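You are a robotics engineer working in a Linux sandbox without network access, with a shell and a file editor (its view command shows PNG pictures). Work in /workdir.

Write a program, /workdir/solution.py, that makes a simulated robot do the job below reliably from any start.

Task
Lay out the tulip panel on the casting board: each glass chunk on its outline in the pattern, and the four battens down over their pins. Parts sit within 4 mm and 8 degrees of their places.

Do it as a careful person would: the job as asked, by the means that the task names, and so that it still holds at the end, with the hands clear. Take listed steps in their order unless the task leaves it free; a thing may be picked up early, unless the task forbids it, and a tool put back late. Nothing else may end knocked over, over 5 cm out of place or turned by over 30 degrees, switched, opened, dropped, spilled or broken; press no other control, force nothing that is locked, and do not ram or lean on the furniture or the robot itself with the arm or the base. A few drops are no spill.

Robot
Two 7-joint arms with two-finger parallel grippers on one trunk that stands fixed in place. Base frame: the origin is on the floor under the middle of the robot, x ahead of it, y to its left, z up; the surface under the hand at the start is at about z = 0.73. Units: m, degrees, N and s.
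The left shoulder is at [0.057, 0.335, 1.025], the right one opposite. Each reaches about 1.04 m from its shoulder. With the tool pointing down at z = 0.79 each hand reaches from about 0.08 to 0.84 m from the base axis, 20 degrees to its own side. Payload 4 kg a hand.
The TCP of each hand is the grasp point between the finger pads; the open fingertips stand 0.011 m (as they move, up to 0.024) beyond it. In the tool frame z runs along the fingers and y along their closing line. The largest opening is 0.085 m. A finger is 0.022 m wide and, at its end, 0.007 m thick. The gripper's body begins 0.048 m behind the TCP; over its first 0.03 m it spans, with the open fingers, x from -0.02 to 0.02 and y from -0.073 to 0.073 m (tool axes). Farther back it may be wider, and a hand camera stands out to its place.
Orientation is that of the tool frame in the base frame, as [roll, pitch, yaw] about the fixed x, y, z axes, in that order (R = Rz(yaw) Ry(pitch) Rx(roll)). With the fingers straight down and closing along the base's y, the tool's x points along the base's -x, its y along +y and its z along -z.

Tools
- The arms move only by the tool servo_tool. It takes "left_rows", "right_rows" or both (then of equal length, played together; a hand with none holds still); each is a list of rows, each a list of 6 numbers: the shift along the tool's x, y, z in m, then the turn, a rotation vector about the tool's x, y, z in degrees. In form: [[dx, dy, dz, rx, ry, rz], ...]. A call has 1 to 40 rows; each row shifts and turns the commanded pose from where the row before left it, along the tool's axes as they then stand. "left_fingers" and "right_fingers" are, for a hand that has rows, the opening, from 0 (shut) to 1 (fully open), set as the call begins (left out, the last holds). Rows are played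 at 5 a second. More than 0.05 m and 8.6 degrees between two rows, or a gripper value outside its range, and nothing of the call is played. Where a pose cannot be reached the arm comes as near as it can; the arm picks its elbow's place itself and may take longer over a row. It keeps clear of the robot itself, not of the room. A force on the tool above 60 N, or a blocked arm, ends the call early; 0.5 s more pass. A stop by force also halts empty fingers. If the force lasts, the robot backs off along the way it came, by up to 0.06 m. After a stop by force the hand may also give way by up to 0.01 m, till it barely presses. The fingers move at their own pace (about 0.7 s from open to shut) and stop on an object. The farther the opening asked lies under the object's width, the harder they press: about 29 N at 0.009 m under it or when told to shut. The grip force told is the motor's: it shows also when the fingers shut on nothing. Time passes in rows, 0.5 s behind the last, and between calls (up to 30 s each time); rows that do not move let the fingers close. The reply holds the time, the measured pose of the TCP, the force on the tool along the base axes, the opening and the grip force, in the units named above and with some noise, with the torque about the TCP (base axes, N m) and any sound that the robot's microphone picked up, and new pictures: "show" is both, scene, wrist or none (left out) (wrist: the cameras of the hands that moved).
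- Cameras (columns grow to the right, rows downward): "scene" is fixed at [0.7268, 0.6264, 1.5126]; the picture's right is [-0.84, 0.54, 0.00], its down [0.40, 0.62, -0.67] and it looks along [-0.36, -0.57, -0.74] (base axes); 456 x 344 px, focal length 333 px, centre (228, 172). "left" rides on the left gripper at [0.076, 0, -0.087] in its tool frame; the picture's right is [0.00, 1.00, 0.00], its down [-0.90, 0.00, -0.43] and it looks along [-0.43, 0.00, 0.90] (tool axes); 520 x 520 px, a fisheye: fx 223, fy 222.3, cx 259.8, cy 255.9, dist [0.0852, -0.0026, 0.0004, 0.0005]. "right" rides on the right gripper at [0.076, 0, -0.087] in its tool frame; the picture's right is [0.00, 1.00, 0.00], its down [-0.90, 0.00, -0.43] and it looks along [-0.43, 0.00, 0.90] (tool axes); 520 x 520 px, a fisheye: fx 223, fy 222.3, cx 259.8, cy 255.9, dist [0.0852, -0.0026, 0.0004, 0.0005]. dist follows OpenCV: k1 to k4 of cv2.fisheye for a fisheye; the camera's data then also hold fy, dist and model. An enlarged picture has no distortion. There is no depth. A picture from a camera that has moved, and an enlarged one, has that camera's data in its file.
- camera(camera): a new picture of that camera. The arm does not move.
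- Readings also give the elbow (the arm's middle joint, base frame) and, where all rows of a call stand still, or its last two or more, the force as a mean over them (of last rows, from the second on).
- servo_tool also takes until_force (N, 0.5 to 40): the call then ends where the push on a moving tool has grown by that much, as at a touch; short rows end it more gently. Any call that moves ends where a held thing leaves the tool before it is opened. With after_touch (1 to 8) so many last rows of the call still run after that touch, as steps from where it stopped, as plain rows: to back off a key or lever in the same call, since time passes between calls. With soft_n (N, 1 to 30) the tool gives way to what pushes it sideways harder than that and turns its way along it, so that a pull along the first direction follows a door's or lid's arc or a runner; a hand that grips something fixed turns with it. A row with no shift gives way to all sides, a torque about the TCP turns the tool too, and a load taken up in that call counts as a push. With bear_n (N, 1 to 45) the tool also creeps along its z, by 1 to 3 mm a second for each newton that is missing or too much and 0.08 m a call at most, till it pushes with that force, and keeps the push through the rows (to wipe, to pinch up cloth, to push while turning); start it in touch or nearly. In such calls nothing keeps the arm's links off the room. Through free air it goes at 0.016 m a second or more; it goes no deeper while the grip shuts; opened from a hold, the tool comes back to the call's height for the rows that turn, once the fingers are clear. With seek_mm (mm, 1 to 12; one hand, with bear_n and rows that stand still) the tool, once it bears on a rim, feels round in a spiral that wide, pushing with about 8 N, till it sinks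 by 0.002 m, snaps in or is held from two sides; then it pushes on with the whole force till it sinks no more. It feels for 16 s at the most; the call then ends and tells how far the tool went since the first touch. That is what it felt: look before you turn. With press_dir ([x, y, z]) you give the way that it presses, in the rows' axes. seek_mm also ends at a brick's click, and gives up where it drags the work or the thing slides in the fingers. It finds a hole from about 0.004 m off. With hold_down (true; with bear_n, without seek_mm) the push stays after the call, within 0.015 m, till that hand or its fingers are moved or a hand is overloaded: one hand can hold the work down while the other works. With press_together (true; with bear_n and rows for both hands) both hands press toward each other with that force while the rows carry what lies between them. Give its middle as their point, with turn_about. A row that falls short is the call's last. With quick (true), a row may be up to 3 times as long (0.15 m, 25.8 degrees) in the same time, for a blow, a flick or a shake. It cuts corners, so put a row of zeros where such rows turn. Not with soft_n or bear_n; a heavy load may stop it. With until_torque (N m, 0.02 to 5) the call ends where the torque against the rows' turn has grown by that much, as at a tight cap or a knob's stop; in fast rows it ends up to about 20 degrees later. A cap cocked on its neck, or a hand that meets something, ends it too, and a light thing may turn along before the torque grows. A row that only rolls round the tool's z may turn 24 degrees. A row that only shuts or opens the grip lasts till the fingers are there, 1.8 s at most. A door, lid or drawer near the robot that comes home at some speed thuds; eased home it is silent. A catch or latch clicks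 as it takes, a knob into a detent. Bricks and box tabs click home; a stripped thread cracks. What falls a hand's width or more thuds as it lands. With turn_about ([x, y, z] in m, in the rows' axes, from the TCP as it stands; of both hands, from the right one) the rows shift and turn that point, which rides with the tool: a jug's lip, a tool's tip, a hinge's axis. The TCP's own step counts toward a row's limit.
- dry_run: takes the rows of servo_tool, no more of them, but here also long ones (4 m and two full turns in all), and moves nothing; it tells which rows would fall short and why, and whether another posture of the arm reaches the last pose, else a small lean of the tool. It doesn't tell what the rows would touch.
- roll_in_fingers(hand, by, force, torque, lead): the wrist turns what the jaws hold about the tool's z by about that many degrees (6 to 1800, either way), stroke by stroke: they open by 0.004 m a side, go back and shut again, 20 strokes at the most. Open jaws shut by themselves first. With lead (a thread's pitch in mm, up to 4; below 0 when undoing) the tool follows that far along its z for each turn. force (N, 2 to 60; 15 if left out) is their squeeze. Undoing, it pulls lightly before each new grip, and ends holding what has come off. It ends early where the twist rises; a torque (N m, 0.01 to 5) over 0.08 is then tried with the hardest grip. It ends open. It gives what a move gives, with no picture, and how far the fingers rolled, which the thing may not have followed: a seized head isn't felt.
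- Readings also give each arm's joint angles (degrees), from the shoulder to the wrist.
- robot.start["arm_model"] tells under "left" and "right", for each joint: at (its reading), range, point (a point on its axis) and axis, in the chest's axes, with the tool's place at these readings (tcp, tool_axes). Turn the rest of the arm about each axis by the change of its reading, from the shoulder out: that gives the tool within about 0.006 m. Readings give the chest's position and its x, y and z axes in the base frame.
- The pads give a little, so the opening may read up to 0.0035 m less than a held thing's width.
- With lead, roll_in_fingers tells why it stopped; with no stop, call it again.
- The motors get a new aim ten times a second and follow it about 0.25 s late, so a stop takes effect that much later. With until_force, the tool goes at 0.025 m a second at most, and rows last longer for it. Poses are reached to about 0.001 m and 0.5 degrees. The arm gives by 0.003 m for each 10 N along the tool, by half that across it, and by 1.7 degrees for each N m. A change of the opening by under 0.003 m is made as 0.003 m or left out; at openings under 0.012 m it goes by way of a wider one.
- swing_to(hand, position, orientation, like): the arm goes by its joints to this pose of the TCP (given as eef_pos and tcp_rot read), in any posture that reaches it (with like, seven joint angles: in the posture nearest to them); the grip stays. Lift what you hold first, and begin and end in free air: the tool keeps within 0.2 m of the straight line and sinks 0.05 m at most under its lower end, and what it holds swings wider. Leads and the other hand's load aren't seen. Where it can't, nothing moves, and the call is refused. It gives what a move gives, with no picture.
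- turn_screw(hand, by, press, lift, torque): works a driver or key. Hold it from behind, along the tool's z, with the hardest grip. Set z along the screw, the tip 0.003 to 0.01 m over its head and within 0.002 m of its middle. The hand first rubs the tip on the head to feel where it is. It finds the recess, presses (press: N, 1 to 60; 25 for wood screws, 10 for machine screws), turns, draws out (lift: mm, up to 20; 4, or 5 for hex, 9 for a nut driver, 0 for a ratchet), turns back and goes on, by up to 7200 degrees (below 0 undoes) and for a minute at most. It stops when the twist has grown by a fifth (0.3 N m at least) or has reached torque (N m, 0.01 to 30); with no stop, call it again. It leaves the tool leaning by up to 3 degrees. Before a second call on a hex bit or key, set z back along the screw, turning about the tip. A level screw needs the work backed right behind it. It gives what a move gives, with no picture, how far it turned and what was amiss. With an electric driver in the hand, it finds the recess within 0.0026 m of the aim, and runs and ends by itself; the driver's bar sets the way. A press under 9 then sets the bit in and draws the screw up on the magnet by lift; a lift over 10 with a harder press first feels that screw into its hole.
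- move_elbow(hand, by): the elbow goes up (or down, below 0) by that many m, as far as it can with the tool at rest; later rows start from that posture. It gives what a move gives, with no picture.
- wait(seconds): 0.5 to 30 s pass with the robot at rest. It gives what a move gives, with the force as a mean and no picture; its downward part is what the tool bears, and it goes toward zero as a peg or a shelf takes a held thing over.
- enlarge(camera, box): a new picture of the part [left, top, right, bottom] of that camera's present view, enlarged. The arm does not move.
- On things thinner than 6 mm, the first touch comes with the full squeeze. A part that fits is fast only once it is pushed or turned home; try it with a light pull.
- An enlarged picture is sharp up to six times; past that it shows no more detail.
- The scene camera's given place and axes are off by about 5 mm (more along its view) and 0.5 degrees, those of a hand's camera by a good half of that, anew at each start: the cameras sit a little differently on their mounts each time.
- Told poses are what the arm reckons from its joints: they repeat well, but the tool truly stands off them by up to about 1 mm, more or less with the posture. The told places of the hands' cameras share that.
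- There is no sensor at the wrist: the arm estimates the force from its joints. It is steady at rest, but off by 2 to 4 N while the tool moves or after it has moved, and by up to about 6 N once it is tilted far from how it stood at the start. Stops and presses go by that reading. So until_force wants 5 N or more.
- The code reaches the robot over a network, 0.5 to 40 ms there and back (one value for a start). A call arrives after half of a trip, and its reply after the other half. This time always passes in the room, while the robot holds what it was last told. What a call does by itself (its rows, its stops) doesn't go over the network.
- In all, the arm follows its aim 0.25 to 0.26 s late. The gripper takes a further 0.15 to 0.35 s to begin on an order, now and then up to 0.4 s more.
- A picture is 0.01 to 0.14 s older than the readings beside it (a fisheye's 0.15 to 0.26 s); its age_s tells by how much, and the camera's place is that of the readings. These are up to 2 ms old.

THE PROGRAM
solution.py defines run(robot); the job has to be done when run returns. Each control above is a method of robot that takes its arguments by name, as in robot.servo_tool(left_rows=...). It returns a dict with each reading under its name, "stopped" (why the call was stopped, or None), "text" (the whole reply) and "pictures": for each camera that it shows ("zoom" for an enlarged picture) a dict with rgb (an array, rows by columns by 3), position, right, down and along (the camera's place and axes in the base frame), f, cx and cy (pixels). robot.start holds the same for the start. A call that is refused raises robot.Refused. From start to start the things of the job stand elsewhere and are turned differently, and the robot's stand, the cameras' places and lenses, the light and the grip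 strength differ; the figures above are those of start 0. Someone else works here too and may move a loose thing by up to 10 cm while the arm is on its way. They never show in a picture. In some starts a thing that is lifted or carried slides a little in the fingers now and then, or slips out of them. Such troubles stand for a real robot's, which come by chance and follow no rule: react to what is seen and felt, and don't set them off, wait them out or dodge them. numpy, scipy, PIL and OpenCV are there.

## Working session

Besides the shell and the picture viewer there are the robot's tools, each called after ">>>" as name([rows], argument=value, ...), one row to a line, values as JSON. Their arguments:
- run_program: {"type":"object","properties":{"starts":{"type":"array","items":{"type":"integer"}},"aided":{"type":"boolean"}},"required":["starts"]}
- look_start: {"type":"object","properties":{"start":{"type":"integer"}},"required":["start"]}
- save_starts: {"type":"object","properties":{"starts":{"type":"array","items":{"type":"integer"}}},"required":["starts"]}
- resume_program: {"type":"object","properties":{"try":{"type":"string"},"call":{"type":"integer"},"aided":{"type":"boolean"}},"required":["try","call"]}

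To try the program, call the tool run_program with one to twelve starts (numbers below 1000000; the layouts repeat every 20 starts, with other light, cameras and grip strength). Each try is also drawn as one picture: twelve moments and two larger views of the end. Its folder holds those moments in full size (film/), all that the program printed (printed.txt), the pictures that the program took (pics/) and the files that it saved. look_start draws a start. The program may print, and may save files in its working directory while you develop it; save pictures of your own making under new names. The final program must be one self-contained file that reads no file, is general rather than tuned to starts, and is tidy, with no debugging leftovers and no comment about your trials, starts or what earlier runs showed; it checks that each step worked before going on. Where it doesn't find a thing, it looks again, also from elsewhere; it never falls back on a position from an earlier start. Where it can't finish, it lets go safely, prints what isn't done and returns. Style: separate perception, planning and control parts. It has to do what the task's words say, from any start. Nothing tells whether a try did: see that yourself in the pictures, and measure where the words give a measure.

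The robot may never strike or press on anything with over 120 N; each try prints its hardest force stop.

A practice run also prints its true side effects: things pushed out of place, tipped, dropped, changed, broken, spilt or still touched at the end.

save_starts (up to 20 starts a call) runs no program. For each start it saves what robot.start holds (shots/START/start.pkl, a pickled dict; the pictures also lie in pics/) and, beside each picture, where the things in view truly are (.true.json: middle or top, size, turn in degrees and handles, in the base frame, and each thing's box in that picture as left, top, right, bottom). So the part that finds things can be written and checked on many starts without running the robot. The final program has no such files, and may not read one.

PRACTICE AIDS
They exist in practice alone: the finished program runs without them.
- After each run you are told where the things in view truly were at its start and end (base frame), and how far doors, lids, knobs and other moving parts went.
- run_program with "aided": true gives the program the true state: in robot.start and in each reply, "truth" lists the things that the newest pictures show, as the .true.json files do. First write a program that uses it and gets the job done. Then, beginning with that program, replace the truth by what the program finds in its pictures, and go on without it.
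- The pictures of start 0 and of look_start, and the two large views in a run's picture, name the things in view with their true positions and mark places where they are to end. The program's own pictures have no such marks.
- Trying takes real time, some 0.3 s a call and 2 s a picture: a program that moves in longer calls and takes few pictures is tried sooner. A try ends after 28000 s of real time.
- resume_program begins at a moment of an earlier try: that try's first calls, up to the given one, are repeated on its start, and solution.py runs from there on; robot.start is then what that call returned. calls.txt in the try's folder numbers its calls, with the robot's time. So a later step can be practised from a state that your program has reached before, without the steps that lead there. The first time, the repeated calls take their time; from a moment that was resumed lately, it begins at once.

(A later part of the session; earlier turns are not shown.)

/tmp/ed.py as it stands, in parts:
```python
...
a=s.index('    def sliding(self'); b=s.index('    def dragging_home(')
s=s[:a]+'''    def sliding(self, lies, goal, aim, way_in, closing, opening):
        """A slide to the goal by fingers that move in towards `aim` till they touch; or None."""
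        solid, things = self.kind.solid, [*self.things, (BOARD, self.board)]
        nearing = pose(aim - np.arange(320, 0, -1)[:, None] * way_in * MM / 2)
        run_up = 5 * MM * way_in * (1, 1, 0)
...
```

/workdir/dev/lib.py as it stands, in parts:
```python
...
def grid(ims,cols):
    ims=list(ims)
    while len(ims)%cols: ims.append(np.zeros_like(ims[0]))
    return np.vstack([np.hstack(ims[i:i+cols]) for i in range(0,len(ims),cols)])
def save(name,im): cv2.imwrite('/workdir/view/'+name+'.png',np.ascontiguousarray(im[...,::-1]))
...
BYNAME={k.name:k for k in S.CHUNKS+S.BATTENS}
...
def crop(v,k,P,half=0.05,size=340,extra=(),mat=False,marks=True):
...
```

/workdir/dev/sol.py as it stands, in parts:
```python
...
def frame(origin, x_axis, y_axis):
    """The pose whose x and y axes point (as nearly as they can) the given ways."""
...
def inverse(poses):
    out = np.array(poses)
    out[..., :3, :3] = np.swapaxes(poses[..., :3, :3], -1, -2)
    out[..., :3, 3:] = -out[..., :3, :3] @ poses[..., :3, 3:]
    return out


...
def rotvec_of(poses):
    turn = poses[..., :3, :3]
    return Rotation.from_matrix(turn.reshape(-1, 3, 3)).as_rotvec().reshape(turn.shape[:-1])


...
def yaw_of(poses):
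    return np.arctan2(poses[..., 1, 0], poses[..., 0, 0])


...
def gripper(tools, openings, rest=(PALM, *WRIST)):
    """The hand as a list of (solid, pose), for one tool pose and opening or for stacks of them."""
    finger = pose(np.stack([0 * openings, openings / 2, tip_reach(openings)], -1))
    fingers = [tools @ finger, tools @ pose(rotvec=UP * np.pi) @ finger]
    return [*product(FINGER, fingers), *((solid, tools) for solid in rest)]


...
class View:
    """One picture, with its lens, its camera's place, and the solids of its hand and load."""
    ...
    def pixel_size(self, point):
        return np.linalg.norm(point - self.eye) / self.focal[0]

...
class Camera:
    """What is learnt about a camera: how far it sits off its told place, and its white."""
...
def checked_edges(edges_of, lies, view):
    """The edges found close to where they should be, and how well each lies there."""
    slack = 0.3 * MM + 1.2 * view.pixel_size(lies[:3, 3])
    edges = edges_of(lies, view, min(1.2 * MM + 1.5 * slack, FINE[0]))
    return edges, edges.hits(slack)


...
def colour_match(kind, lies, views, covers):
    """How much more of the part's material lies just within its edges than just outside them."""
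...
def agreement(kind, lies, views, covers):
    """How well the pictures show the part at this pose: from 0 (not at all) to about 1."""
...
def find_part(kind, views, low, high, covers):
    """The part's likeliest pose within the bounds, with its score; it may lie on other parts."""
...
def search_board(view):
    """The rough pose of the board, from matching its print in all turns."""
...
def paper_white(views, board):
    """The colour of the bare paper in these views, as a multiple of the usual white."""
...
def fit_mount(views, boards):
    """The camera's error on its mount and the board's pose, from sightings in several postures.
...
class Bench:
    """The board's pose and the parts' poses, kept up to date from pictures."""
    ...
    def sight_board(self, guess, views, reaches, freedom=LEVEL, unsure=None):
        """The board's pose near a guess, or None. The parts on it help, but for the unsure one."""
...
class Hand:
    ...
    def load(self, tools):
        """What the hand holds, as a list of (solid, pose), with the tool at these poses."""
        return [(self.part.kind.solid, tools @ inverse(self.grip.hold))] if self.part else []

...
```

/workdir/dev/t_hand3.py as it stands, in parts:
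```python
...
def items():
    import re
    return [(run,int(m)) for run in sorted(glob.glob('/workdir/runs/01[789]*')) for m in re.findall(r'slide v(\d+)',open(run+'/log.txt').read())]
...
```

View /workdir/runs/035_start118/film.png

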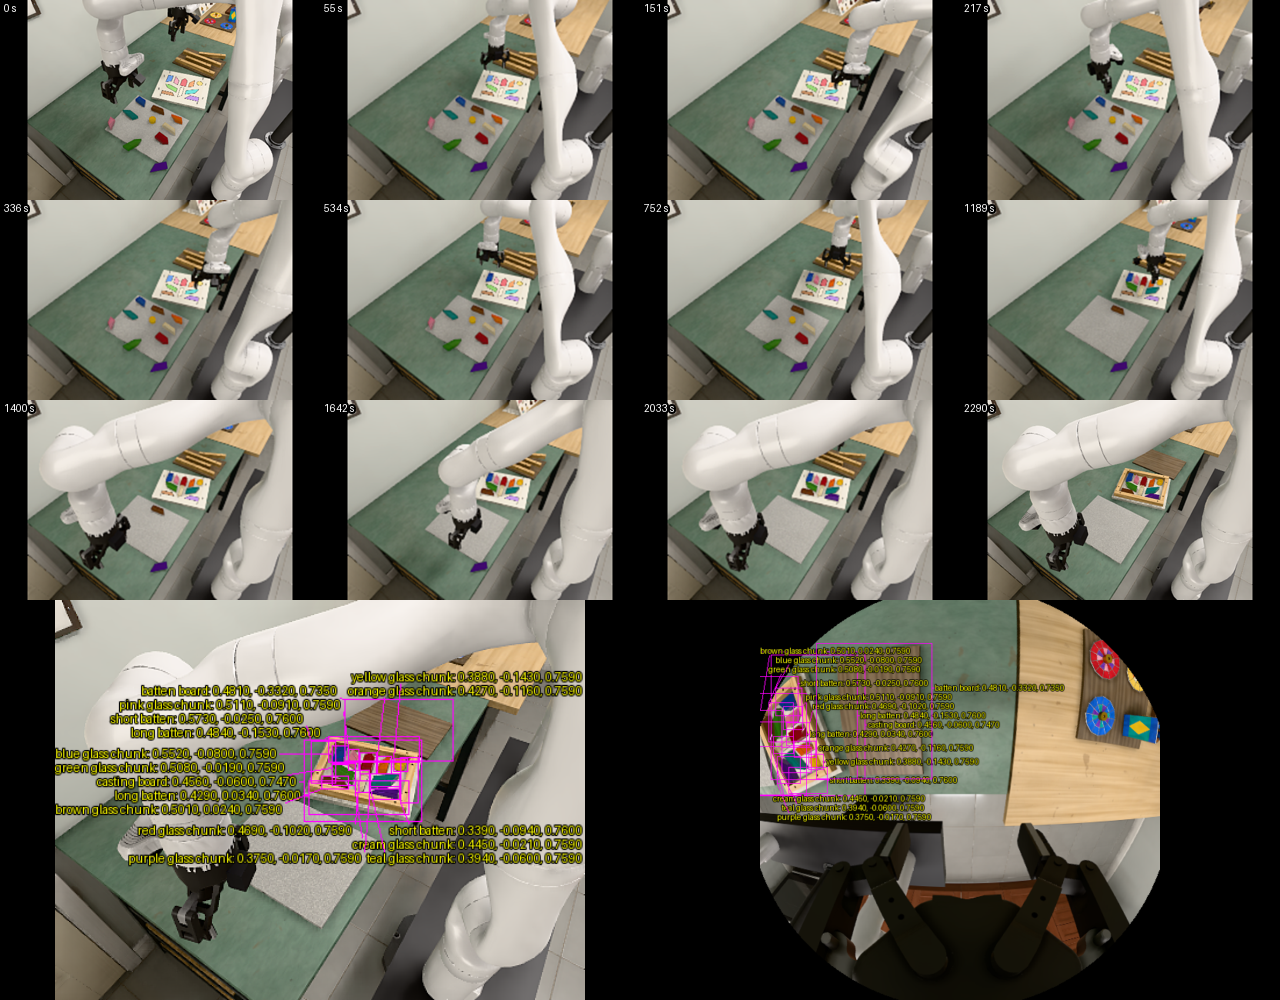

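```bash
cd /workdir; head -5 runs/035_start118/calls.txt; cat runs/035_start118/printed.txt; cat dev/t_seq.py | head -80; cat dev/wrap.py; cat dev/res.py; cat dev/mkres.sh
```

```text
1 10.8 s servo_tool
2 12.7 s servo_tool
3 12.7 s enlarge
4 16.0 s servo_tool
5 16.0 s enlarge
Trouble: the orange chunk slipped out of the fingers.
Trouble: the teal chunk was not found.
Trouble: the purple chunk is no longer where it was.
Trouble: the purple chunk is no longer where it was.
Trouble: the purple chunk is no longer where it was.
Trouble: the purple chunk is no longer where it was.
Trouble: no way was found to move the purple chunk.
Trouble: the short batten is no longer where it was.
Trouble: the short batten slipped out of the fingers.
The panel is laid out.
from lib import *
from t_plan import *
from collections import defaultdict
R=defaultdict(list); rng=np.random.default_rng(0)
for s in map(int,sys.argv[1:]):
    P,B=parts_of(s); C=chains_of(s); t0=time.time(); notes=[]
    P=sorted(P,key=lambda p:(S.CHUNKS+S.BATTENS).index(p[0]))
    for p in P:
        k,lies,tl=p
        pl=S.Planner(k,[(q[0].solid,q[1]) for q in P if q is not p],B,C)
        goals=pl.free(np.array([B@pc@sy for pc in k.places for sy in k.symmetries]),-0.002)
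        m=pl.move(lies,goals)
        if m is None: notes.append(f'{k.name[:4]}(t{tl}):NONE'); p[1]=goals[0]; continue
        tip=S.carry(m.put.hold,S.UP[None]*S.tip_reach(m.put.width))[0]; up=np.sign(m.goal[2,2])
        a,b=(S.shifted(x@m.take.hold,S.UP*0.06) for x in (lies,m.goal)); ch=C[m.take.hand]; j=ch.posture_for(a)
        path,e=ch.way_to(j,a,b) if j is not None and m.meeting is None else (None,None)
        tw=np.nan if path is None else np.degrees(abs(S.wrapped(np.diff([S.heading_and_lean(x)[0] for x in [a,*path]])).sum()))
        if not tw<185: notes.append(f'{k.name[:4]}(t{tl}):twist{tw:.0f}')
        R[k.name].append([(k.height/2-tip[2]*up)*1000,np.hypot(*tip[:2])*1000,min(20,pl.fit_in(m.goal@m.put.hold,m.put.width,pl.floors(),0)[1]*1000),tw])
        p[1]=m.goal if k.is_batten else S.shifted(m.goal,np.r_[rng.normal(0,0.0007,2),0])
    print(s,round(time.time()-t0),*notes,end=' | ',flush=True)
print()
for k,x in R.items():
    x=np.array(x); q=lambda i:np.nanpercentile(x[:,i],[0,50,100]).round(1)
    print(f'{k:13s}','depth',q(0),'off',q(1),'room',q(2),'twist',q(3))
"""Development wrapper: logs what the program does (and the truth in aided runs) to log.txt / views/."""
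import os,pickle,time,traceback,copy,sys
import numpy as np, cv2
np.set_printoptions(precision=1,suppress=True,linewidth=200)
def wrap(S,robot,entry=None,HOOK=None):
    cv2.setNumThreads(1)
    os.makedirs('views',exist_ok=True); F=open('log.txt','w',buffering=1); t0=time.time()
    st=dict(n=0,calls=0,truth={},time=0.0,job=None,stack=['top'])
    def log(*a): print(f"{time.time()-t0:5.0f} r{st['time']:4.0f} c{st['calls']:<3}",*a,file=F)
    def note_truth(r):
        T=r.get('truth')
        if not T: return
        if isinstance(T,dict): T=[t for v in T.values() for t in v]
        st['now']=T
    note_truth(robot.start); st.setdefault('now',[])
    KIND={k.colour+' glass chunk':k for k in S.CHUNKS}; KIND.update({k.name:k for k in S.BATTENS})
    def bbmid(k,P):
        o=k.solid.outline; mid=(o.min(0)+o.max(0))/2; return S.carry(P,np.array([[*mid,0]]))[0]
    def vs(k,P):
        if P is None: return 'None'
        s=f"at{(P[:3,3]*1000).round().astype(int)} t{np.degrees(np.arccos(np.clip(P[2,2],-1,1))):.0f}"
        ts=[t for t in st['now'] if KIND.get(t['name']) is k]
        if not ts: return s
        t=min(ts,key=lambda t:np.linalg.norm(bbmid(k,P)-t['centre']))
        A=k.nearest_alike(P,S.pose(t['centre'],[0,0,np.radians(t['yaw'])]))
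        return s+f"/{t['tilt']} err{(bbmid(k,A)-t['centre'])*1000} y{np.degrees(S.wrapped(S.yaw_of(A)-np.radians(t['yaw']))):.0f}"
    def bvs(B):
        ts=[t for t in st['now'] if t['name']=='casting board']
        s=f"{B[:3,3]*1000} y{np.degrees(S.yaw_of(B)):.2f}"
        return s+(f" err{(B[:2,3]-ts[0]['centre'][:2])*1000}" if ts else '')
    class R:
        Refused=robot.Refused; start=robot.start
        def __getattr__(self,name):
            def call(**kw):
                st['calls']+=1; r=getattr(robot,name)(**kw); note_truth(r); st['time']=r.get('time',st['time']); st['last']=r
                if r.get('stopped') and ('as much as was asked' not in r['stopped'] or st['stack'][-1] not in ('lower','drag')): log('  STOP',st['stack'][-1:],r['stopped'][:230])
                snd=[l for l in r.get('text','').split('\n') if 'sound' in l or 'heard' in l]
                if snd: log('  SOUND',snd)
                return r
            return call
    def patch(cls,name,after=None,before=None):
        f=getattr(cls,name)
        def g(*a,**k):
            b=before(*a,**k) if before else None
            st['stack'].append(name)
            try: r=f(*a,**k)
            except (ValueError,cv2.error) as e:
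                if not getattr(e,'logged',0): log('  Error',traceback.format_exc()); e.logged=1
                raise
            except S.Trouble as e:
                if not getattr(e,'logged',0): log('  TROUBLE',name,e); e.logged=1
                raise
            finally: st['stack'].pop()
            if after: after(r,b,*a,**k)
            return r
        setattr(cls,name,g)
    def looked(v,b,job,hand,*a):
        st['n']+=1; v.number=st['n']; st['job']=job; w=copy.copy(v); w.cache={}; w.camera=dict(mount=v.camera.mount,white=v.camera.white); w.hand=w.load=None
        d=dict(w.__dict__); d['rgb']=cv2.imencode('.png',v.rgb)[1]
        pickle.dump(dict(view=d,tool=hand.tool,width=hand.width,hand=hand.name,stack=list(st['stack']),truth=st['now'],board=job.bench.board,parts=[(p.kind.name,p.lies if p.is_there else None) for p in job.bench.parts],
            load=hand.part and (hand.part.kind.name,hand.grip.hold),current=st.get('cur')),open(f"views/{st['n']:03}.pkl",'wb'))
    patch(S.Job,'look',looked)
    nums=lambda V:'v'+','.join(str(getattr(v,'number','?')) for v in V)
    ag=S.agreement
    def agreement(*a,**k): st['ag']=r=ag(*a,**k); return r
    S.agreement=agreement
    def home(B,p): return ' home %.1f %.1f'%min((d*1000,np.degrees(a)) for d,a in [p.kind.apart(p.lies,B.board@pl) for pl in p.kind.places]) if S.is_over(B.board,p.centre) else ''
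    def taken(r,b,B,p,score,lies):
        was,old=b; how=st['stack'][-1]; moved=old is not None and p.is_there and not p.kind.is_near(old,p.lies,0.0015,0.05)
        if how=='locate' and (p.is_there or was or 'measure' in st['stack'] or score>0.25) or how=='revise' and (moved or score<0.45):
            log('  find' if how=='locate' else '  revise',p.kind.name,st['nums'],f'{score:.2f}',vs(p.kind,lies)+(home(B,p) if p.is_there else ' MISSING'),('moved '+str((p.lies-old)[:3,3]*1000)) if moved else '')
    patch(S.Bench,'_take',taken,lambda B,p,*a:(p.is_there,p.lies))
    patch(S.Bench,'locate',None,lambda B,p,V,*a,**k:st.update(nums=nums(V)))
    patch(S.Bench,'revise',None,lambda B,V,*a,**k:st.update(nums=nums(V)))
    patch(S.Bench,'shows_unmoved',lambda r,b,B,p,v:r or log('  NOT still there',nums([v]),f"{st['ag']:.2f}"))
    patch(S.Bench,'shows_board_unmoved',lambda r,b,B,v:r or log('  board NOT unmoved',nums([v])))
    patch(S.Job,'take_bearing',lambda r,b,J,h,V,*a,**k:log('  board' if r else '  NO board',h.name[0],nums(V),bvs(J.bench.board)))
    patch(S,'slide_in_hand',lambda r,b,k,v:log('  slide',nums([v]),r*1000,f"{st['ag']:.2f}"))
    patch(S,'is_held_as_meant',lambda r,b,k,v:r or log('  NOT held as meant',nums([v])))
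    ls=S.least_squares
    def least_squares(*a,**k): r=ls(*a,**k); st['res']=np.abs(r.fun).max(); return r
    S.least_squares=least_squares
    patch(S.Job,'calibrate',lambda r,b,J,h:log('calibrated',h.name,f"res{st['res']:.1f}",h.camera.mount[:3,3]*1000,np.degrees(S.rotvec_of(h.camera.mount)).round(2).tolist(),bvs(J.bench.board)))
    patch(S,'search_board',lambda r,b,v:log('FOUND board',nums([v]),bvs(r)) if hasattr(v,'number') else log('scene',bvs(r)))
    def start_lay(J,p): st['cur']=p.kind.name; log('LAY' if p.is_there else 'SEEK',p.kind.name,p.tries+1)
    patch(S.Job,'attend_to',None,start_lay)
    for n in ('survey','search','inspect','hand_over','put_aside','look_over_board'): patch(S.Job,n,None,lambda J,*a,n=n:log(' ',n,*[x for x in a if isinstance(x,np.ndarray)]))
    for n in ('study','measure','pick','put_home','empty_hands'): patch(S.Job,n)
    for n in ('slide','slide_clear','park','make_way'): patch(S.Job,n,None,lambda J,p,*a,n=n:log('  ODD',n,p.kind.name))
    patch(S.Job,'in_the_way',lambda r,b,J,p,l:log('  ODD in the way',[o.kind.name for o in r]))
    for n in ('drag','push'): patch(S.Hand,n,lambda r,b,h,s,e,n=n:log('  ODD',n,(e-s)[:3,3]*1000,'short',(h.tool-e)[:3,3]*1000))
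    def lean(T): return round(np.degrees(np.arccos(-T[2,2].clip(-1,1))))
    def gd(k,g,at):
        tip=S.carry(g.hold,S.UP[None]*S.tip_reach(g.width))[0]
        return f'{g.hand[0]} lean{lean(at@g.hold)} spare{(g.opening-g.width)*500:.1f} tip{(tip*1000).round().astype(int)}'
    patch(S.Planner,'move',lambda m,b,P,lies,goals:log('  move',m and gd(P.kind,m.take,lies)+' > '+gd(P.kind,m.put,m.goal)))
    patch(S.Hand,'take',lambda r,b,h,p,g,lies:log('  took',f'w{(h.width-g.width)*1000:.1f}',(S.inverse(lies@g.hold)@h.tool)[:3,3]*1000,np.array(st['last'][h.name+'_ft_force'])))
    patch(S.Hand,'lower',lambda r,b,h,goal,*a:log('  lowered',(h.tool-goal@h.grip.hold)[:3,3]*1000,np.degrees(S.rotvec_of(h.tool@S.inverse(goal@h.grip.hold))),'F',np.array(st['last'][h.name+'_ft_force']),bool(st['last']['stopped'])))
    patch(S.Hand,'seek',lambda r,b,h:log('  sought',(h.tool-b)[:3,3]*1000,st['last']['text'][-200:].replace('\n',' ')),lambda h:h.tool)
    patch(S.Hand,'travel')
    def sw(h,goal):
        log('  swing',h.name[0],'LOAD' if h.part else '',st['stack'][-2:-1],np.degrees(h.joints).round().astype(int),'to',(goal[:3,3]*1000).round().astype(int),round(np.degrees(S.heading_and_lean(goal)[0])),'from',(h.tool[:3,3]*1000).round().astype(int),round(np.degrees(h.heading)))
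    patch(S.Hand,'_swing_towards',None,sw)
    def final(r,b,J): log('FINAL',*[p.kind.name[:3]+(home(J.bench,p)[5:] if p.is_there else ' missing') for p in J.bench.parts])
    patch(S.Job,'withdraw',final)
    if HOOK: HOOK(S,patch,log,st)
    try: (entry or S.run)(R())
    except Exception: log(traceback.format_exc()); raise
    finally: log('END')
"""entry for resume_program: rebuilds the job's state from a logged run"""
import pickle,glob,numpy as np
def rebuilt(S,robot,run,last):
    R=[pickle.load(open(f'/workdir/runs/{run}/views/{n:03}.pkl','rb')) for n in range(1,last+1)]
    st=pickle.load(open('/workdir/shots/0/start.pkl','rb'))
    for k in ('arm_model',): robot.start.setdefault(k,st[k])
    job=S.Job(robot)
    for d in R: job.hands[d['hand']].camera=S.Camera(**d['view']['camera'])
    W=pickle.load(open('/workdir/dev/white.pkl','rb'))
    for h in S.HANDS: job.hands[h].camera.white=W.get((run,h),job.hands[h].camera.white)
    B=job.bench; B.board=R[-1]['board']
    for d in R[14:]:
        for p,(n,P) in zip(B.parts,d['parts']):
            if P is not None: B._take(p,1,P)
    return job
def finish(S,job):
    with S.reported():
        job.inspect()
        job.lay_all(S.CHUNKS+S.BATTENS)
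    job.withdraw()
def test_way(S,job):
    B=job.bench; job.inspect(); job.lay_all(S.CHUNKS+S.BATTENS)
    blue=B.parts[4]; bat=min(B.parts[2:4],key=lambda p:np.linalg.norm(p.centre-blue.centre))
    job.park(bat); job.park(blue)
    for want in (0,-1):
      with S.reported():
        job.study(blue); pl=job.planner(blue); rests=[r for r in blue.kind.rests if abs(r[2,2]-want)<0.1]
        m=pl.two_handed(blue.lies,pl.parking(B.level_spots,S.MEETING_PLACE,rests))
        print('inject',want,m is not None)
        if m: job.fetch(blue,m); job.put_aside(job.hands[m.put.hand],m)
    job.attend_to(bat); job.study(blue)
def test_drag(S,job,robot,idx=0,variants=()):
    B=job.bench; p=B.parts[idx]; job.study(p)
    play=S.Hand.play
    def loud(h,path,opening=None,**o):
        t0=h.tool; r=play(h,path,opening,**o)
        if o: print('   play',len(path),{k:v for k,v in o.items() if 'rows' not in k},'moved',((h.tool-t0)[:3,3]*1000).round(1),'short',((h.tool-path[-1])[:3,3]*1000).round(1),'w',round(h.width*1000,1),'|',last['text'][:0],last[h.name+'_ft_force'],last[h.name+'_gripper_force'],r)
        return r
    last={}
    rd=S.Hand._read
    def read(h,r): last.update(r); rd(h,r)
    S.Hand._read=read; S.Hand.play=loud
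    for force,d in variants:
        S.DRAGGING_FORCE=force; old=p.lies
        m=job.planner(p).dragging(p.lies,S.shifted(p.lies,np.array(d)*1e-3))
        print('force',force,d,m is not None)
        if m: job.drag(p,m); job.study(p); print('  part moved',((p.lies-old)[:3,3]*1000).round(1))
    S.Job.lay_all=S.Job.inspect=S.Job.withdraw=lambda *a:0
#!/bin/bash
# mkres.sh RUN LASTVIEW 'python statements on job'
cd /workdir; dev/mk.sh; sed -i '$d' solution.py
cat >> solution.py <<E2
import res, numpy as np
def entry(robot):
    job=res.rebuilt(S,robot,'$1',$2)
    $3
    res.finish(S,job)
def run(robot): wrap.wrap(S,robot,entry)
E2
```

```bash
cd /workdir; cat runs/035_start118/pics/004_zoom.json; cat dev/tile.py; cat dev/mont.py; cat dev/lib.py | head -80; nproc
```

```text
{"position": [0.42, -0.0231, 0.9651], "right": [0.7063, 0.7079, -0.0019], "down": [0.6395, -0.6368, 0.4307], "along": [0.3036, -0.3054, -0.9025], "f": 250.7, "cx": 259.4, "cy": 259.6, "age_s": 0.216}import sys,cv2,numpy as np
out,cols=sys.argv[1],int(sys.argv[2])
ims=[]
for f in sys.argv[3:]:
    im=cv2.imread(f); im=cv2.resize(im,(520,520)) if im.shape[0]!=520 and im.shape[1]>520 else cv2.copyMakeBorder(im,0,520-im.shape[0],0,520-im.shape[1],0)
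    cv2.putText(im,f.split('/')[-1][:-4],(4,514),0,0.5,(0,255,255),1); ims.append(im)
while len(ims)%cols: ims.append(np.zeros_like(ims[0]))
cv2.imwrite(out,np.vstack([np.hstack(ims[i:i+cols]) for i in range(0,len(ims),cols)]))
import pickle,numpy as np,cv2,json
for cam in ['scene','left','right']:
    ims=[]
    for s in range(20):
        d=pickle.load(open(f'shots/{s}/start.pkl','rb'))
        im=d['pictures'][cam]['rgb'].copy()
        if cam!='scene': im=im[:344]
        cv2.putText(im,str(s),(5,25),0,0.9,(255,255,0),2)
        ims.append(im)
    for k in range(2):
        a=ims[k*10:k*10+10]+[np.zeros_like(ims[0])]*2
        M=np.vstack([np.hstack(a[i*3:i*3+3]) for i in range(4)])
        cv2.imwrite(f'view/m_{cam}_{k}.png',M[...,::-1])
for s in range(20):
    T={}
    d=pickle.load(open(f'shots/{s}/start.pkl','rb'))
    print('== start',s,d['left_eef_pos'],d['left_tcp_rot'],d['right_eef_pos'],d['right_tcp_rot'],d['chest position'])
    for cam in ['scene','left','right']:
        for t in json.load(open(f'shots/{s}/pics/000_{cam}.true.json'))['things']:
            T[(t['name'],tuple(t['centre']))]=t
    for k,t in sorted(T.items()):
        print('  ',t['name'].replace(' glass chunk',''),t['centre'],t['yaw'],t['tilt'] or '', t['size'] if 'board' in t['name'] else '')
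import glob,types,pickle,json,sys,time
import numpy as np, cv2
np.set_printoptions(precision=2,suppress=True,linewidth=170)
def source(): return ''.join(open(f).read() for f in sorted(glob.glob('/workdir/src/*.py')))
open('/workdir/dev/sol.py','w').write(source())
sys.path.insert(0,'/workdir/dev')
import sol as S
from scipy.spatial.transform import Rotation as Rot
def tool_of(r,h): return S.pose(r[h+'_eef_pos'],Rot.from_euler('xyz',r[h+'_tcp_rot'],degrees=True).as_rotvec())
def mkview(r,h,cam,key=None,rr=None):
    rr=rr or r
    return S.View(r['pictures'][key or h],cam,S.gripper(tool_of(rr,h),rr[h+'_grip_width'],[S.PALM]))
def truth(s):
    T={}
    for cam in ['scene','left','right']:
        for t in json.load(open(f'/workdir/shots/{s%20}/pics/000_{cam}.true.json'))['things']: T[(t['name'],tuple(t['centre']))]=t
    return list(T.values())
def grid(ims,cols):
    ims=list(ims)
    while len(ims)%cols: ims.append(np.zeros_like(ims[0]))
    return np.vstack([np.hstack(ims[i:i+cols]) for i in range(0,len(ims),cols)])
def save(name,im): cv2.imwrite('/workdir/view/'+name+'.png',np.ascontiguousarray(im[...,::-1]))
KIND={k.colour+' glass chunk':k for k in S.CHUNKS}; KIND.update({k.name:k for k in S.BATTENS})
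def true_pose(t):
    k=KIND[t['name']]; o=k.solid.outline; mid=(o.min(0)+o.max(0))/2
    return S.pose(t['centre'],[0,0,np.radians(t['yaw'])])@S.pose([-mid[0],-mid[1],0])
def true_board(T):
    t=[t for t in T if t['name']=='casting board'][0]
    return S.pose([*t['centre'][:2],0.748],[0,0,np.radians(t['yaw'])])
def load(run):
    L=pickle.load(open(run+'/views.pkl','rb'))
    for t,h,v in L: v.cache={}; v.hand=S.gripper(v.tool,v.opening,[S.PALM])
    return L,truth(int(run.split('start')[-1]))
SURV=sorted(glob.glob('/workdir/runs/00[89]_start*'))
def draw(im,v,solid,P,col=(255,255,255),k=1):
    for a,b,_,_ in solid.edges:
        p=v.project(S.carry(P,np.linspace(solid.corners[a],solid.corners[b],6)))
        cv2.polylines(im,[np.round((p+0.5)*k*16-8).astype(np.int32)],False,col,1,cv2.LINE_AA,4)
def loadcal(run):
    L,T=load(run); C=pickle.load(open('/workdir/dev/cal.pkl','rb'))
    for t,h,v in L: v.camera.mount,v.camera.white,v.board=C[run,h]
    return L,T,{h:C[run,h][2] for h in S.HANDS}
PAL={'red':(255,0,0),'orange':(255,140,0),'brown':(120,60,0),'yellow':(255,255,0),'green':(0,220,0),'teal':(0,220,220),'blue':(0,60,255),'purple':(160,0,255),'pink':(255,140,200),'cream':(255,255,255),'wood':(200,170,110)}
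def matim(v):
    M=S.material_maps(v); return (sum(M[k][...,None]*np.array(c) for k,c in PAL.items()).clip(0,255)*(0.3+0.7*v.clear[...,None])).astype(np.uint8)
BYNAME={k.name:k for k in S.CHUNKS+S.BATTENS}
def rec(run,n):
    """view n of a logged run, with its record"""
    import os
    d=pickle.load(open((run if '/' in run else glob.glob('/workdir/runs/'+run+'*')[0])+f'/views/{n:03}.pkl','rb'))
    v=S.View.__new__(S.View); v.__dict__.update(d['view']); v.rgb=cv2.imdecode(v.rgb,-1); v.camera=S.Camera(**v.camera); v.cache={}
    v.hand=S.gripper(d['tool'],d['width'],[S.PALM]); v.d=d
    v.covers=[(BYNAME[n].solid,P) for n,P in d['parts'] if P is not None]
    v.load=[(BYNAME[d['load'][0]].solid,d['tool']@S.inverse(d['load'][1]))] if d['load'] else []
    return v
def others(v,name): return [(BYNAME[n].solid,P) for n,P in v.d['parts'] if P is not None and n!=name]
def part_of(v,name): return [P for n,P in v.d['parts'] if n==name][0]
def crop(v,k,P,half=0.05,size=340,extra=(),mat=False,marks=True):
    c=v.project(P[None,:3,3])[0]; r=half/v.pixel_size(P[:3,3]); s=size/(2*r)
    M=np.array([[s,0,size/2-0.5-s*c[0]],[0,s,size/2-0.5-s*c[1]]])
    im=cv2.warpAffine(matim(v) if mat else np.clip((v.rgb/255.)**0.8*255*1.1,0,255).astype(np.uint8),M,(size,size),flags=cv2.INTER_CUBIC)
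    f=lambda X:tuple(np.round((M@np.r_[v.project(X[None])[0],1])*16).astype(int))
    if marks:
        for X in S.carry(P,k.solid.corners): cv2.circle(im,f(X),24,(255,255,255),-1,cv2.LINE_AA,4)
        spots,across,sure,off,plain=S.part_edges(k,(),P,v,0.003)
        if len(spots):
            for X,a,o,p,su in zip(spots,across,off,plain,sure):
                if su*p>0.1: cv2.line(im,f(X),f(X+a*o),(0,255,255),1,cv2.LINE_AA,4); cv2.circle(im,f(X),14,(0,0,0),-1,cv2.LINE_AA,4)
    return im
2
```

```bash
cd /workdir; python - <<'E'
import json,glob,numpy as np
R='runs/035_start118'
calls=[l.split() for l in open(R+'/calls.txt')]
print(len(calls), sum(c[-1]=='enlarge' for c in calls), sum(c[-1]=='camera' for c in calls))
pics=sorted(glob.glob(R+'/pics/*.json'))
pc=[c for c in calls if c[-1] in('enlarge','camera')]
pics=[p for p in pics if '/000_' not in p]
print(len(pics))
out=[]
for p,c in zip(pics,pc):
    d=json.load(open(p)); e=np.array(d['position']); a=np.array(d['along']); t=e+a*(0.75-e[2])/a[2]
    if np.hypot(t[0]-.316,t[1]-.394)<0.09: out.append(f"{p.split('/')[-1][:-5]} t{float(c[1]):.0f} ({t[0]*1000:.0f},{t[1]*1000:.0f}) h{(e[2]-.73)*1000:.0f}")
print('; '.join(out))
E
```

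```text
828 324 33
357
525_zoom t1356 (328,481) h289; 527_zoom t1360 (319,475) h288; 576_zoom t1478 (307,393) h179; 578_zoom t1483 (315,386) h179; 580_zoom t1489 (314,393) h178; 582_zoom t1494 (307,386) h176; 584_zoom t1506 (301,381) h158; 586_zoom t1510 (314,390) h182; 588_zoom t1515 (310,393) h182; 590_zoom t1521 (314,393) h182; 592_zoom t1527 (310,390) h182; 596_zoom t1537 (306,383) h289; 598_zoom t1541 (315,390) h289; 600_zoom t1545 (307,392) h289; 602_zoom t1547 (307,396) h178; 604_zoom t1552 (314,387) h178; 607_zoom t1558 (305,387) h177; 609_zoom t1563 (314,395) h177; 611_zoom t1572 (305,396) h178; 613_zoom t1578 (314,390) h178; 615_zoom t1584 (306,388) h177; 617_zoom t1589 (313,396) h177; 619_zoom t1598 (301,383) h159; 621_zoom t1602 (312,390) h184; 623_zoom t1607 (310,394) h183; 625_zoom t1613 (313,393) h183; 627_zoom t1618 (310,390) h183; 631_zoom t1631 (307,384) h289; 633_zoom t1638 (305,395) h290; 636_zoom t1642 (316,390) h290; 638_zoom t1645 (313,387) h178; 640_zoom t1650 (308,396) h178; 642_zoom t1656 (314,394) h177; 644_zoom t1661 (305,386) h177; 646_zoom t1672 (300,382) h159; 648_zoom t1676 (313,389) h183; 650_zoom t1682 (309,394) h182; 652_zoom t1688 (309,389) h182; 654_zoom t1693 (313,393) h182; 656_zoom t1700 (321,395) h290; 658_zoom t1704 (311,399) h289; 660_zoom t1711 (313,389) h289; 662_zoom t1714 (313,387) h177; 666_zoom t1727 (306,394) h178; 669_zoom t1738 (308,386) h178; 671_zoom t1743 (313,393) h177; 673_zoom t1750 (302,382) h161; 675_zoom t1754 (313,389) h182; 677_zoom t1760 (311,393) h182; 679_zoom t1770 (310,390) h182; 681_zoom t1776 (314,393) h183; 683_zoom t1782 (321,395) h289; 685_zoom t1786 (310,390) h288; 687_zoom t1793 (311,399) h288; 689_zoom t1796 (307,395) h178; 691_zoom t1800 (314,387) h178; 695_zoom t1814 (307,386) h178; 697_zoom t1819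 (313,394) h177; 702_zoom t1833 (306,395) h177; 704_zoom t1838 (313,389) h178; 706_zoom t1844 (305,388) h177; 708_zoom t1850 (313,397) h178; 710_zoom t1861 (318,396) h290; 712_zoom t1865 (311,393) h289; 714_zoom t1872 (309,401) h290; 716_zoom t1874 (308,395) h178; 718_zoom t1879 (314,388) h178; 720_zoom t1886 (306,387) h179; 722_zoom t1891 (314,394) h179; 724_zoom t1897 (301,383) h158; 726_zoom t1901 (312,390) h183; 728_zoom t1906 (310,394) h183; 730_zoom t1914 (313,394) h182; 732_zoom t1919 (309,390) h183
```

```bash
cd /workdir; P=runs/035_start118/pics; python dev/tile.py view/p118.png 3 $P/576_zoom.png $P/578_zoom.png $P/580_zoom.png $P/582_zoom.png $P/584_zoom.png $P/586_zoom.png
```

```text
(no output)
```

View /workdir/view/p118.png

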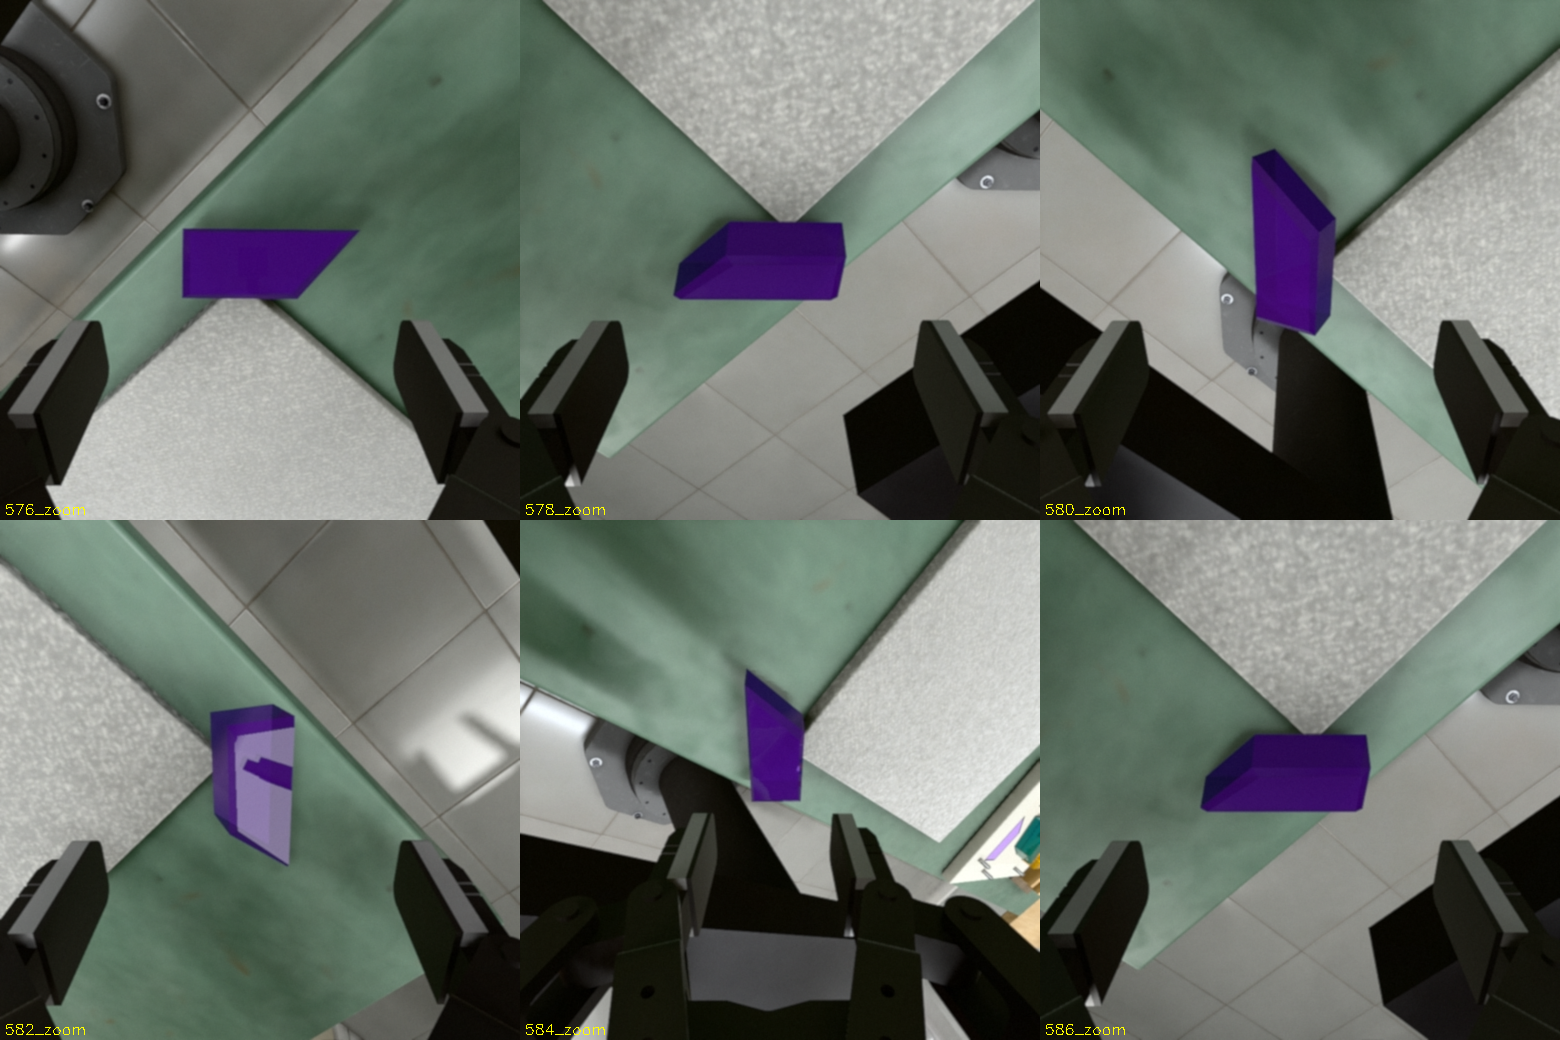

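```bash
cd /workdir/dev; cat > plain.py <<'E'
"""views rebuilt from the pictures of a plain (unwrapped) run"""
from lib import *
def pic(run,n):
    f=glob.glob(f'/workdir/runs/{run}/pics/{n:03}_*.json')[0]; d=json.load(open(f))
    d['rgb']=cv2.imread(f[:-4]+'png')[...,::-1].copy(); return d
def pview(run,n,cam,board=None,width=0.0853):
    d=pic(run,n); tool=S.frame(d['position'],d['right'],d['down'])@S.inverse(S.CAMERA_ON_TOOL)
    v=S.View(d,cam,S.gripper(tool,width,[S.PALM])); v.number=n; v.tool=tool
    if board is not None: v.board=board
    return v
def numbers(run): return sorted({int(f.split('/')[-1][:3]) for f in glob.glob(f'/workdir/runs/{run}/pics/*.json')})[1:]
def calibrated(run,nums):
    cam=S.Camera(); B=S.Bench(); si=[]
    for n in nums:
        v=pview(run,n,cam); b=B.sight_board(S.search_board(v),[v],S.WIDE_TRACK,S.FREE)
        if b is not None: si.append((v,b))
    cam.mount,board=S.fit_mount(*zip(*si)); cam.white=S.paper_white([v for v,_ in si],board)
    return cam,board
def cameras(run):
    N=numbers(run); return dict(right=calibrated(run,N[:4]),left=calibrated(run,N[7:11]))
def show(P): return f"{(P[:3,3]*1000).round(1)} up{P[:3,2].round(2)} t{np.degrees(np.arccos(P[2,2].clip(-1,1))):.0f} y{np.degrees(S.yaw_of(P)):.0f}"
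E
cat > t_118.py <<'E'
from plain import *
run='035_start118'; C=cameras(run)
for h,(c,b) in C.items(): print(h,c.mount[:3,3]*1000,np.degrees(S.rotvec_of(c.mount)),c.white,show(b))
cam,board=C['left']; k=BYNAME['purple chunk']
c=np.array([.316,.394,.746])
for nums in [(576,578),(576,578,580,582),(586,588),(586,588,590,592),(602,604,607,609),(611,613,615,617),(621,623,625,627),(638,640,642,644),(702,704,706,708),(716,718,720,722),(596,598,600),(710,712,714)]:
    V=[pview(run,n,cam,board) for n in nums]
    s,P=S.find_part(k,V,c[:2]-.1,c[:2]+.1,[])
    print(nums,f'{s:.2f}',P is not None and show(P))
E
python t_118.py
```

```text
right [-2.64 -1.74 -6.19] [-0.31 -0.17  0.11] [1.21 1.18 1.08] [455.6 -59.4 747.8] up[0. 0. 1.] t0 y-163
left [ 1.48  1.24 -6.1 ] [-0.18  0.37  0.12] [1.2  1.2  1.14] [456.6 -59.  747.8] up[0. 0. 1.] t0 y-163
(576, 578) 0.49 [310.1 391.9 741. ] up[0. 0. 1.] t0 y-134
(576, 578, 580, 582) 0.42 [311.5 391.3 746.1] up[-0.33  0.31  0.89] t27 y-134
(586, 588) 0.50 [310.4 391.9 741. ] up[0. 0. 1.] t0 y-134
(586, 588, 590, 592) 0.41 [309.7 392.  741. ] up[0. 0. 1.] t0 y-134
(602, 604, 607, 609) 0.43 [309.3 392.2 741. ] up[0. 0. 1.] t0 y-134
(611, 613, 615, 617) 0.43 [311.  391.6 746.3] up[-0.33  0.31  0.89] t27 y-134
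(621, 623, 625, 627) 0.42 [309.2 392.5 741. ] up[0. 0. 1.] t0 y-134
(638, 640, 642, 644) 0.41 [309.5 392.  741. ] up[0. 0. 1.] t0 y-134
(702, 704, 706, 708) 0.41 [311.3 391.8 746.3] up[-0.33  0.31  0.89] t27 y-134
(716, 718, 720, 722) 0.44 [310.8 391.9 746.1] up[-0.32  0.31  0.89] t27 y-134
(596, 598, 600) 0.43 [309.7 390.7 741. ] up[0. 0. 1.] t0 y-134
(710, 712, 714) 0.43 [309.7 390.6 741. ] up[0. 0. 1.] t0 y-134
```

```bash
cd /workdir/dev; cat > t_118b.py <<'E'
from plain import *
from functools import partial
run='035_start118'; C=cameras(run)
cam,board=C['left']; k=BYNAME['purple chunk']
c=np.array([.316,.394,.746])
V=[pview(run,n,cam,board) for n in (576,578,580,582)]
_,T=S.find_part(k,V,c[:2]-.1,c[:2]+.1,[])
_,F=S.find_part(k,V[:2],c[:2]-.1,c[:2]+.1,[])
ims=[]
for P in T,F:
    print(show(P),'ag',round(S.agreement(k,P,V,[]),2),'col',round(S.colour_match(k,P,V,[]),2))
    for v in V:
        e,h=S.checked_edges(partial(S.part_edges,k,[]),P,v)
        print('  ',v.number,f'ag{S.agreement(k,P,[v],[]):.2f} col{S.colour_match(k,P,[v],[]):.2f} trust{e.trust.sum():.0f} plain{(e.plain*e.trust).sum()/e.trust.sum():.2f} hits{h.sum()/e.trust.sum():.2f} meanoff{np.average(e.offset,weights=e.plain*e.trust+1e-9)*1000:.2f} px{v.pixel_size(P[:3,3])*1000:.2f}')
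        ims.append(crop(v,k,P,size=380))
ims+=[crop(v,k,T,size=380,mat=True,marks=False) for v in V]
save('p118b',grid(ims,4))
E
python t_118b.py
```

```text
[311.5 391.3 746.1] up[-0.33  0.31  0.89] t27 y-134 ag 0.4 col 0.88
   576 ag0.37 col0.90 trust63 plain0.95 hits0.40 meanoff-1.01 px0.43
   578 ag0.50 col0.88 trust77 plain0.87 hits0.53 meanoff-0.74 px0.43
   580 ag0.41 col0.90 trust74 plain0.72 hits0.43 meanoff-0.77 px0.43
   582 ag0.25 col0.70 trust77 plain0.32 hits0.27 meanoff-0.22 px0.43
[310.1 391.9 741. ] up[0. 0. 1.] t0 y-134 ag 0.41 col 0.64
   576 ag0.26 col0.42 trust72 plain0.50 hits0.30 meanoff0.05 px0.44
   578 ag0.68 col0.87 trust69 plain0.88 hits0.72 meanoff-0.14 px0.45
   580 ag0.36 col0.65 trust66 plain0.51 hits0.38 meanoff-0.07 px0.44
   582 ag0.28 col0.51 trust75 plain0.37 hits0.29 meanoff0.00 px0.44
```

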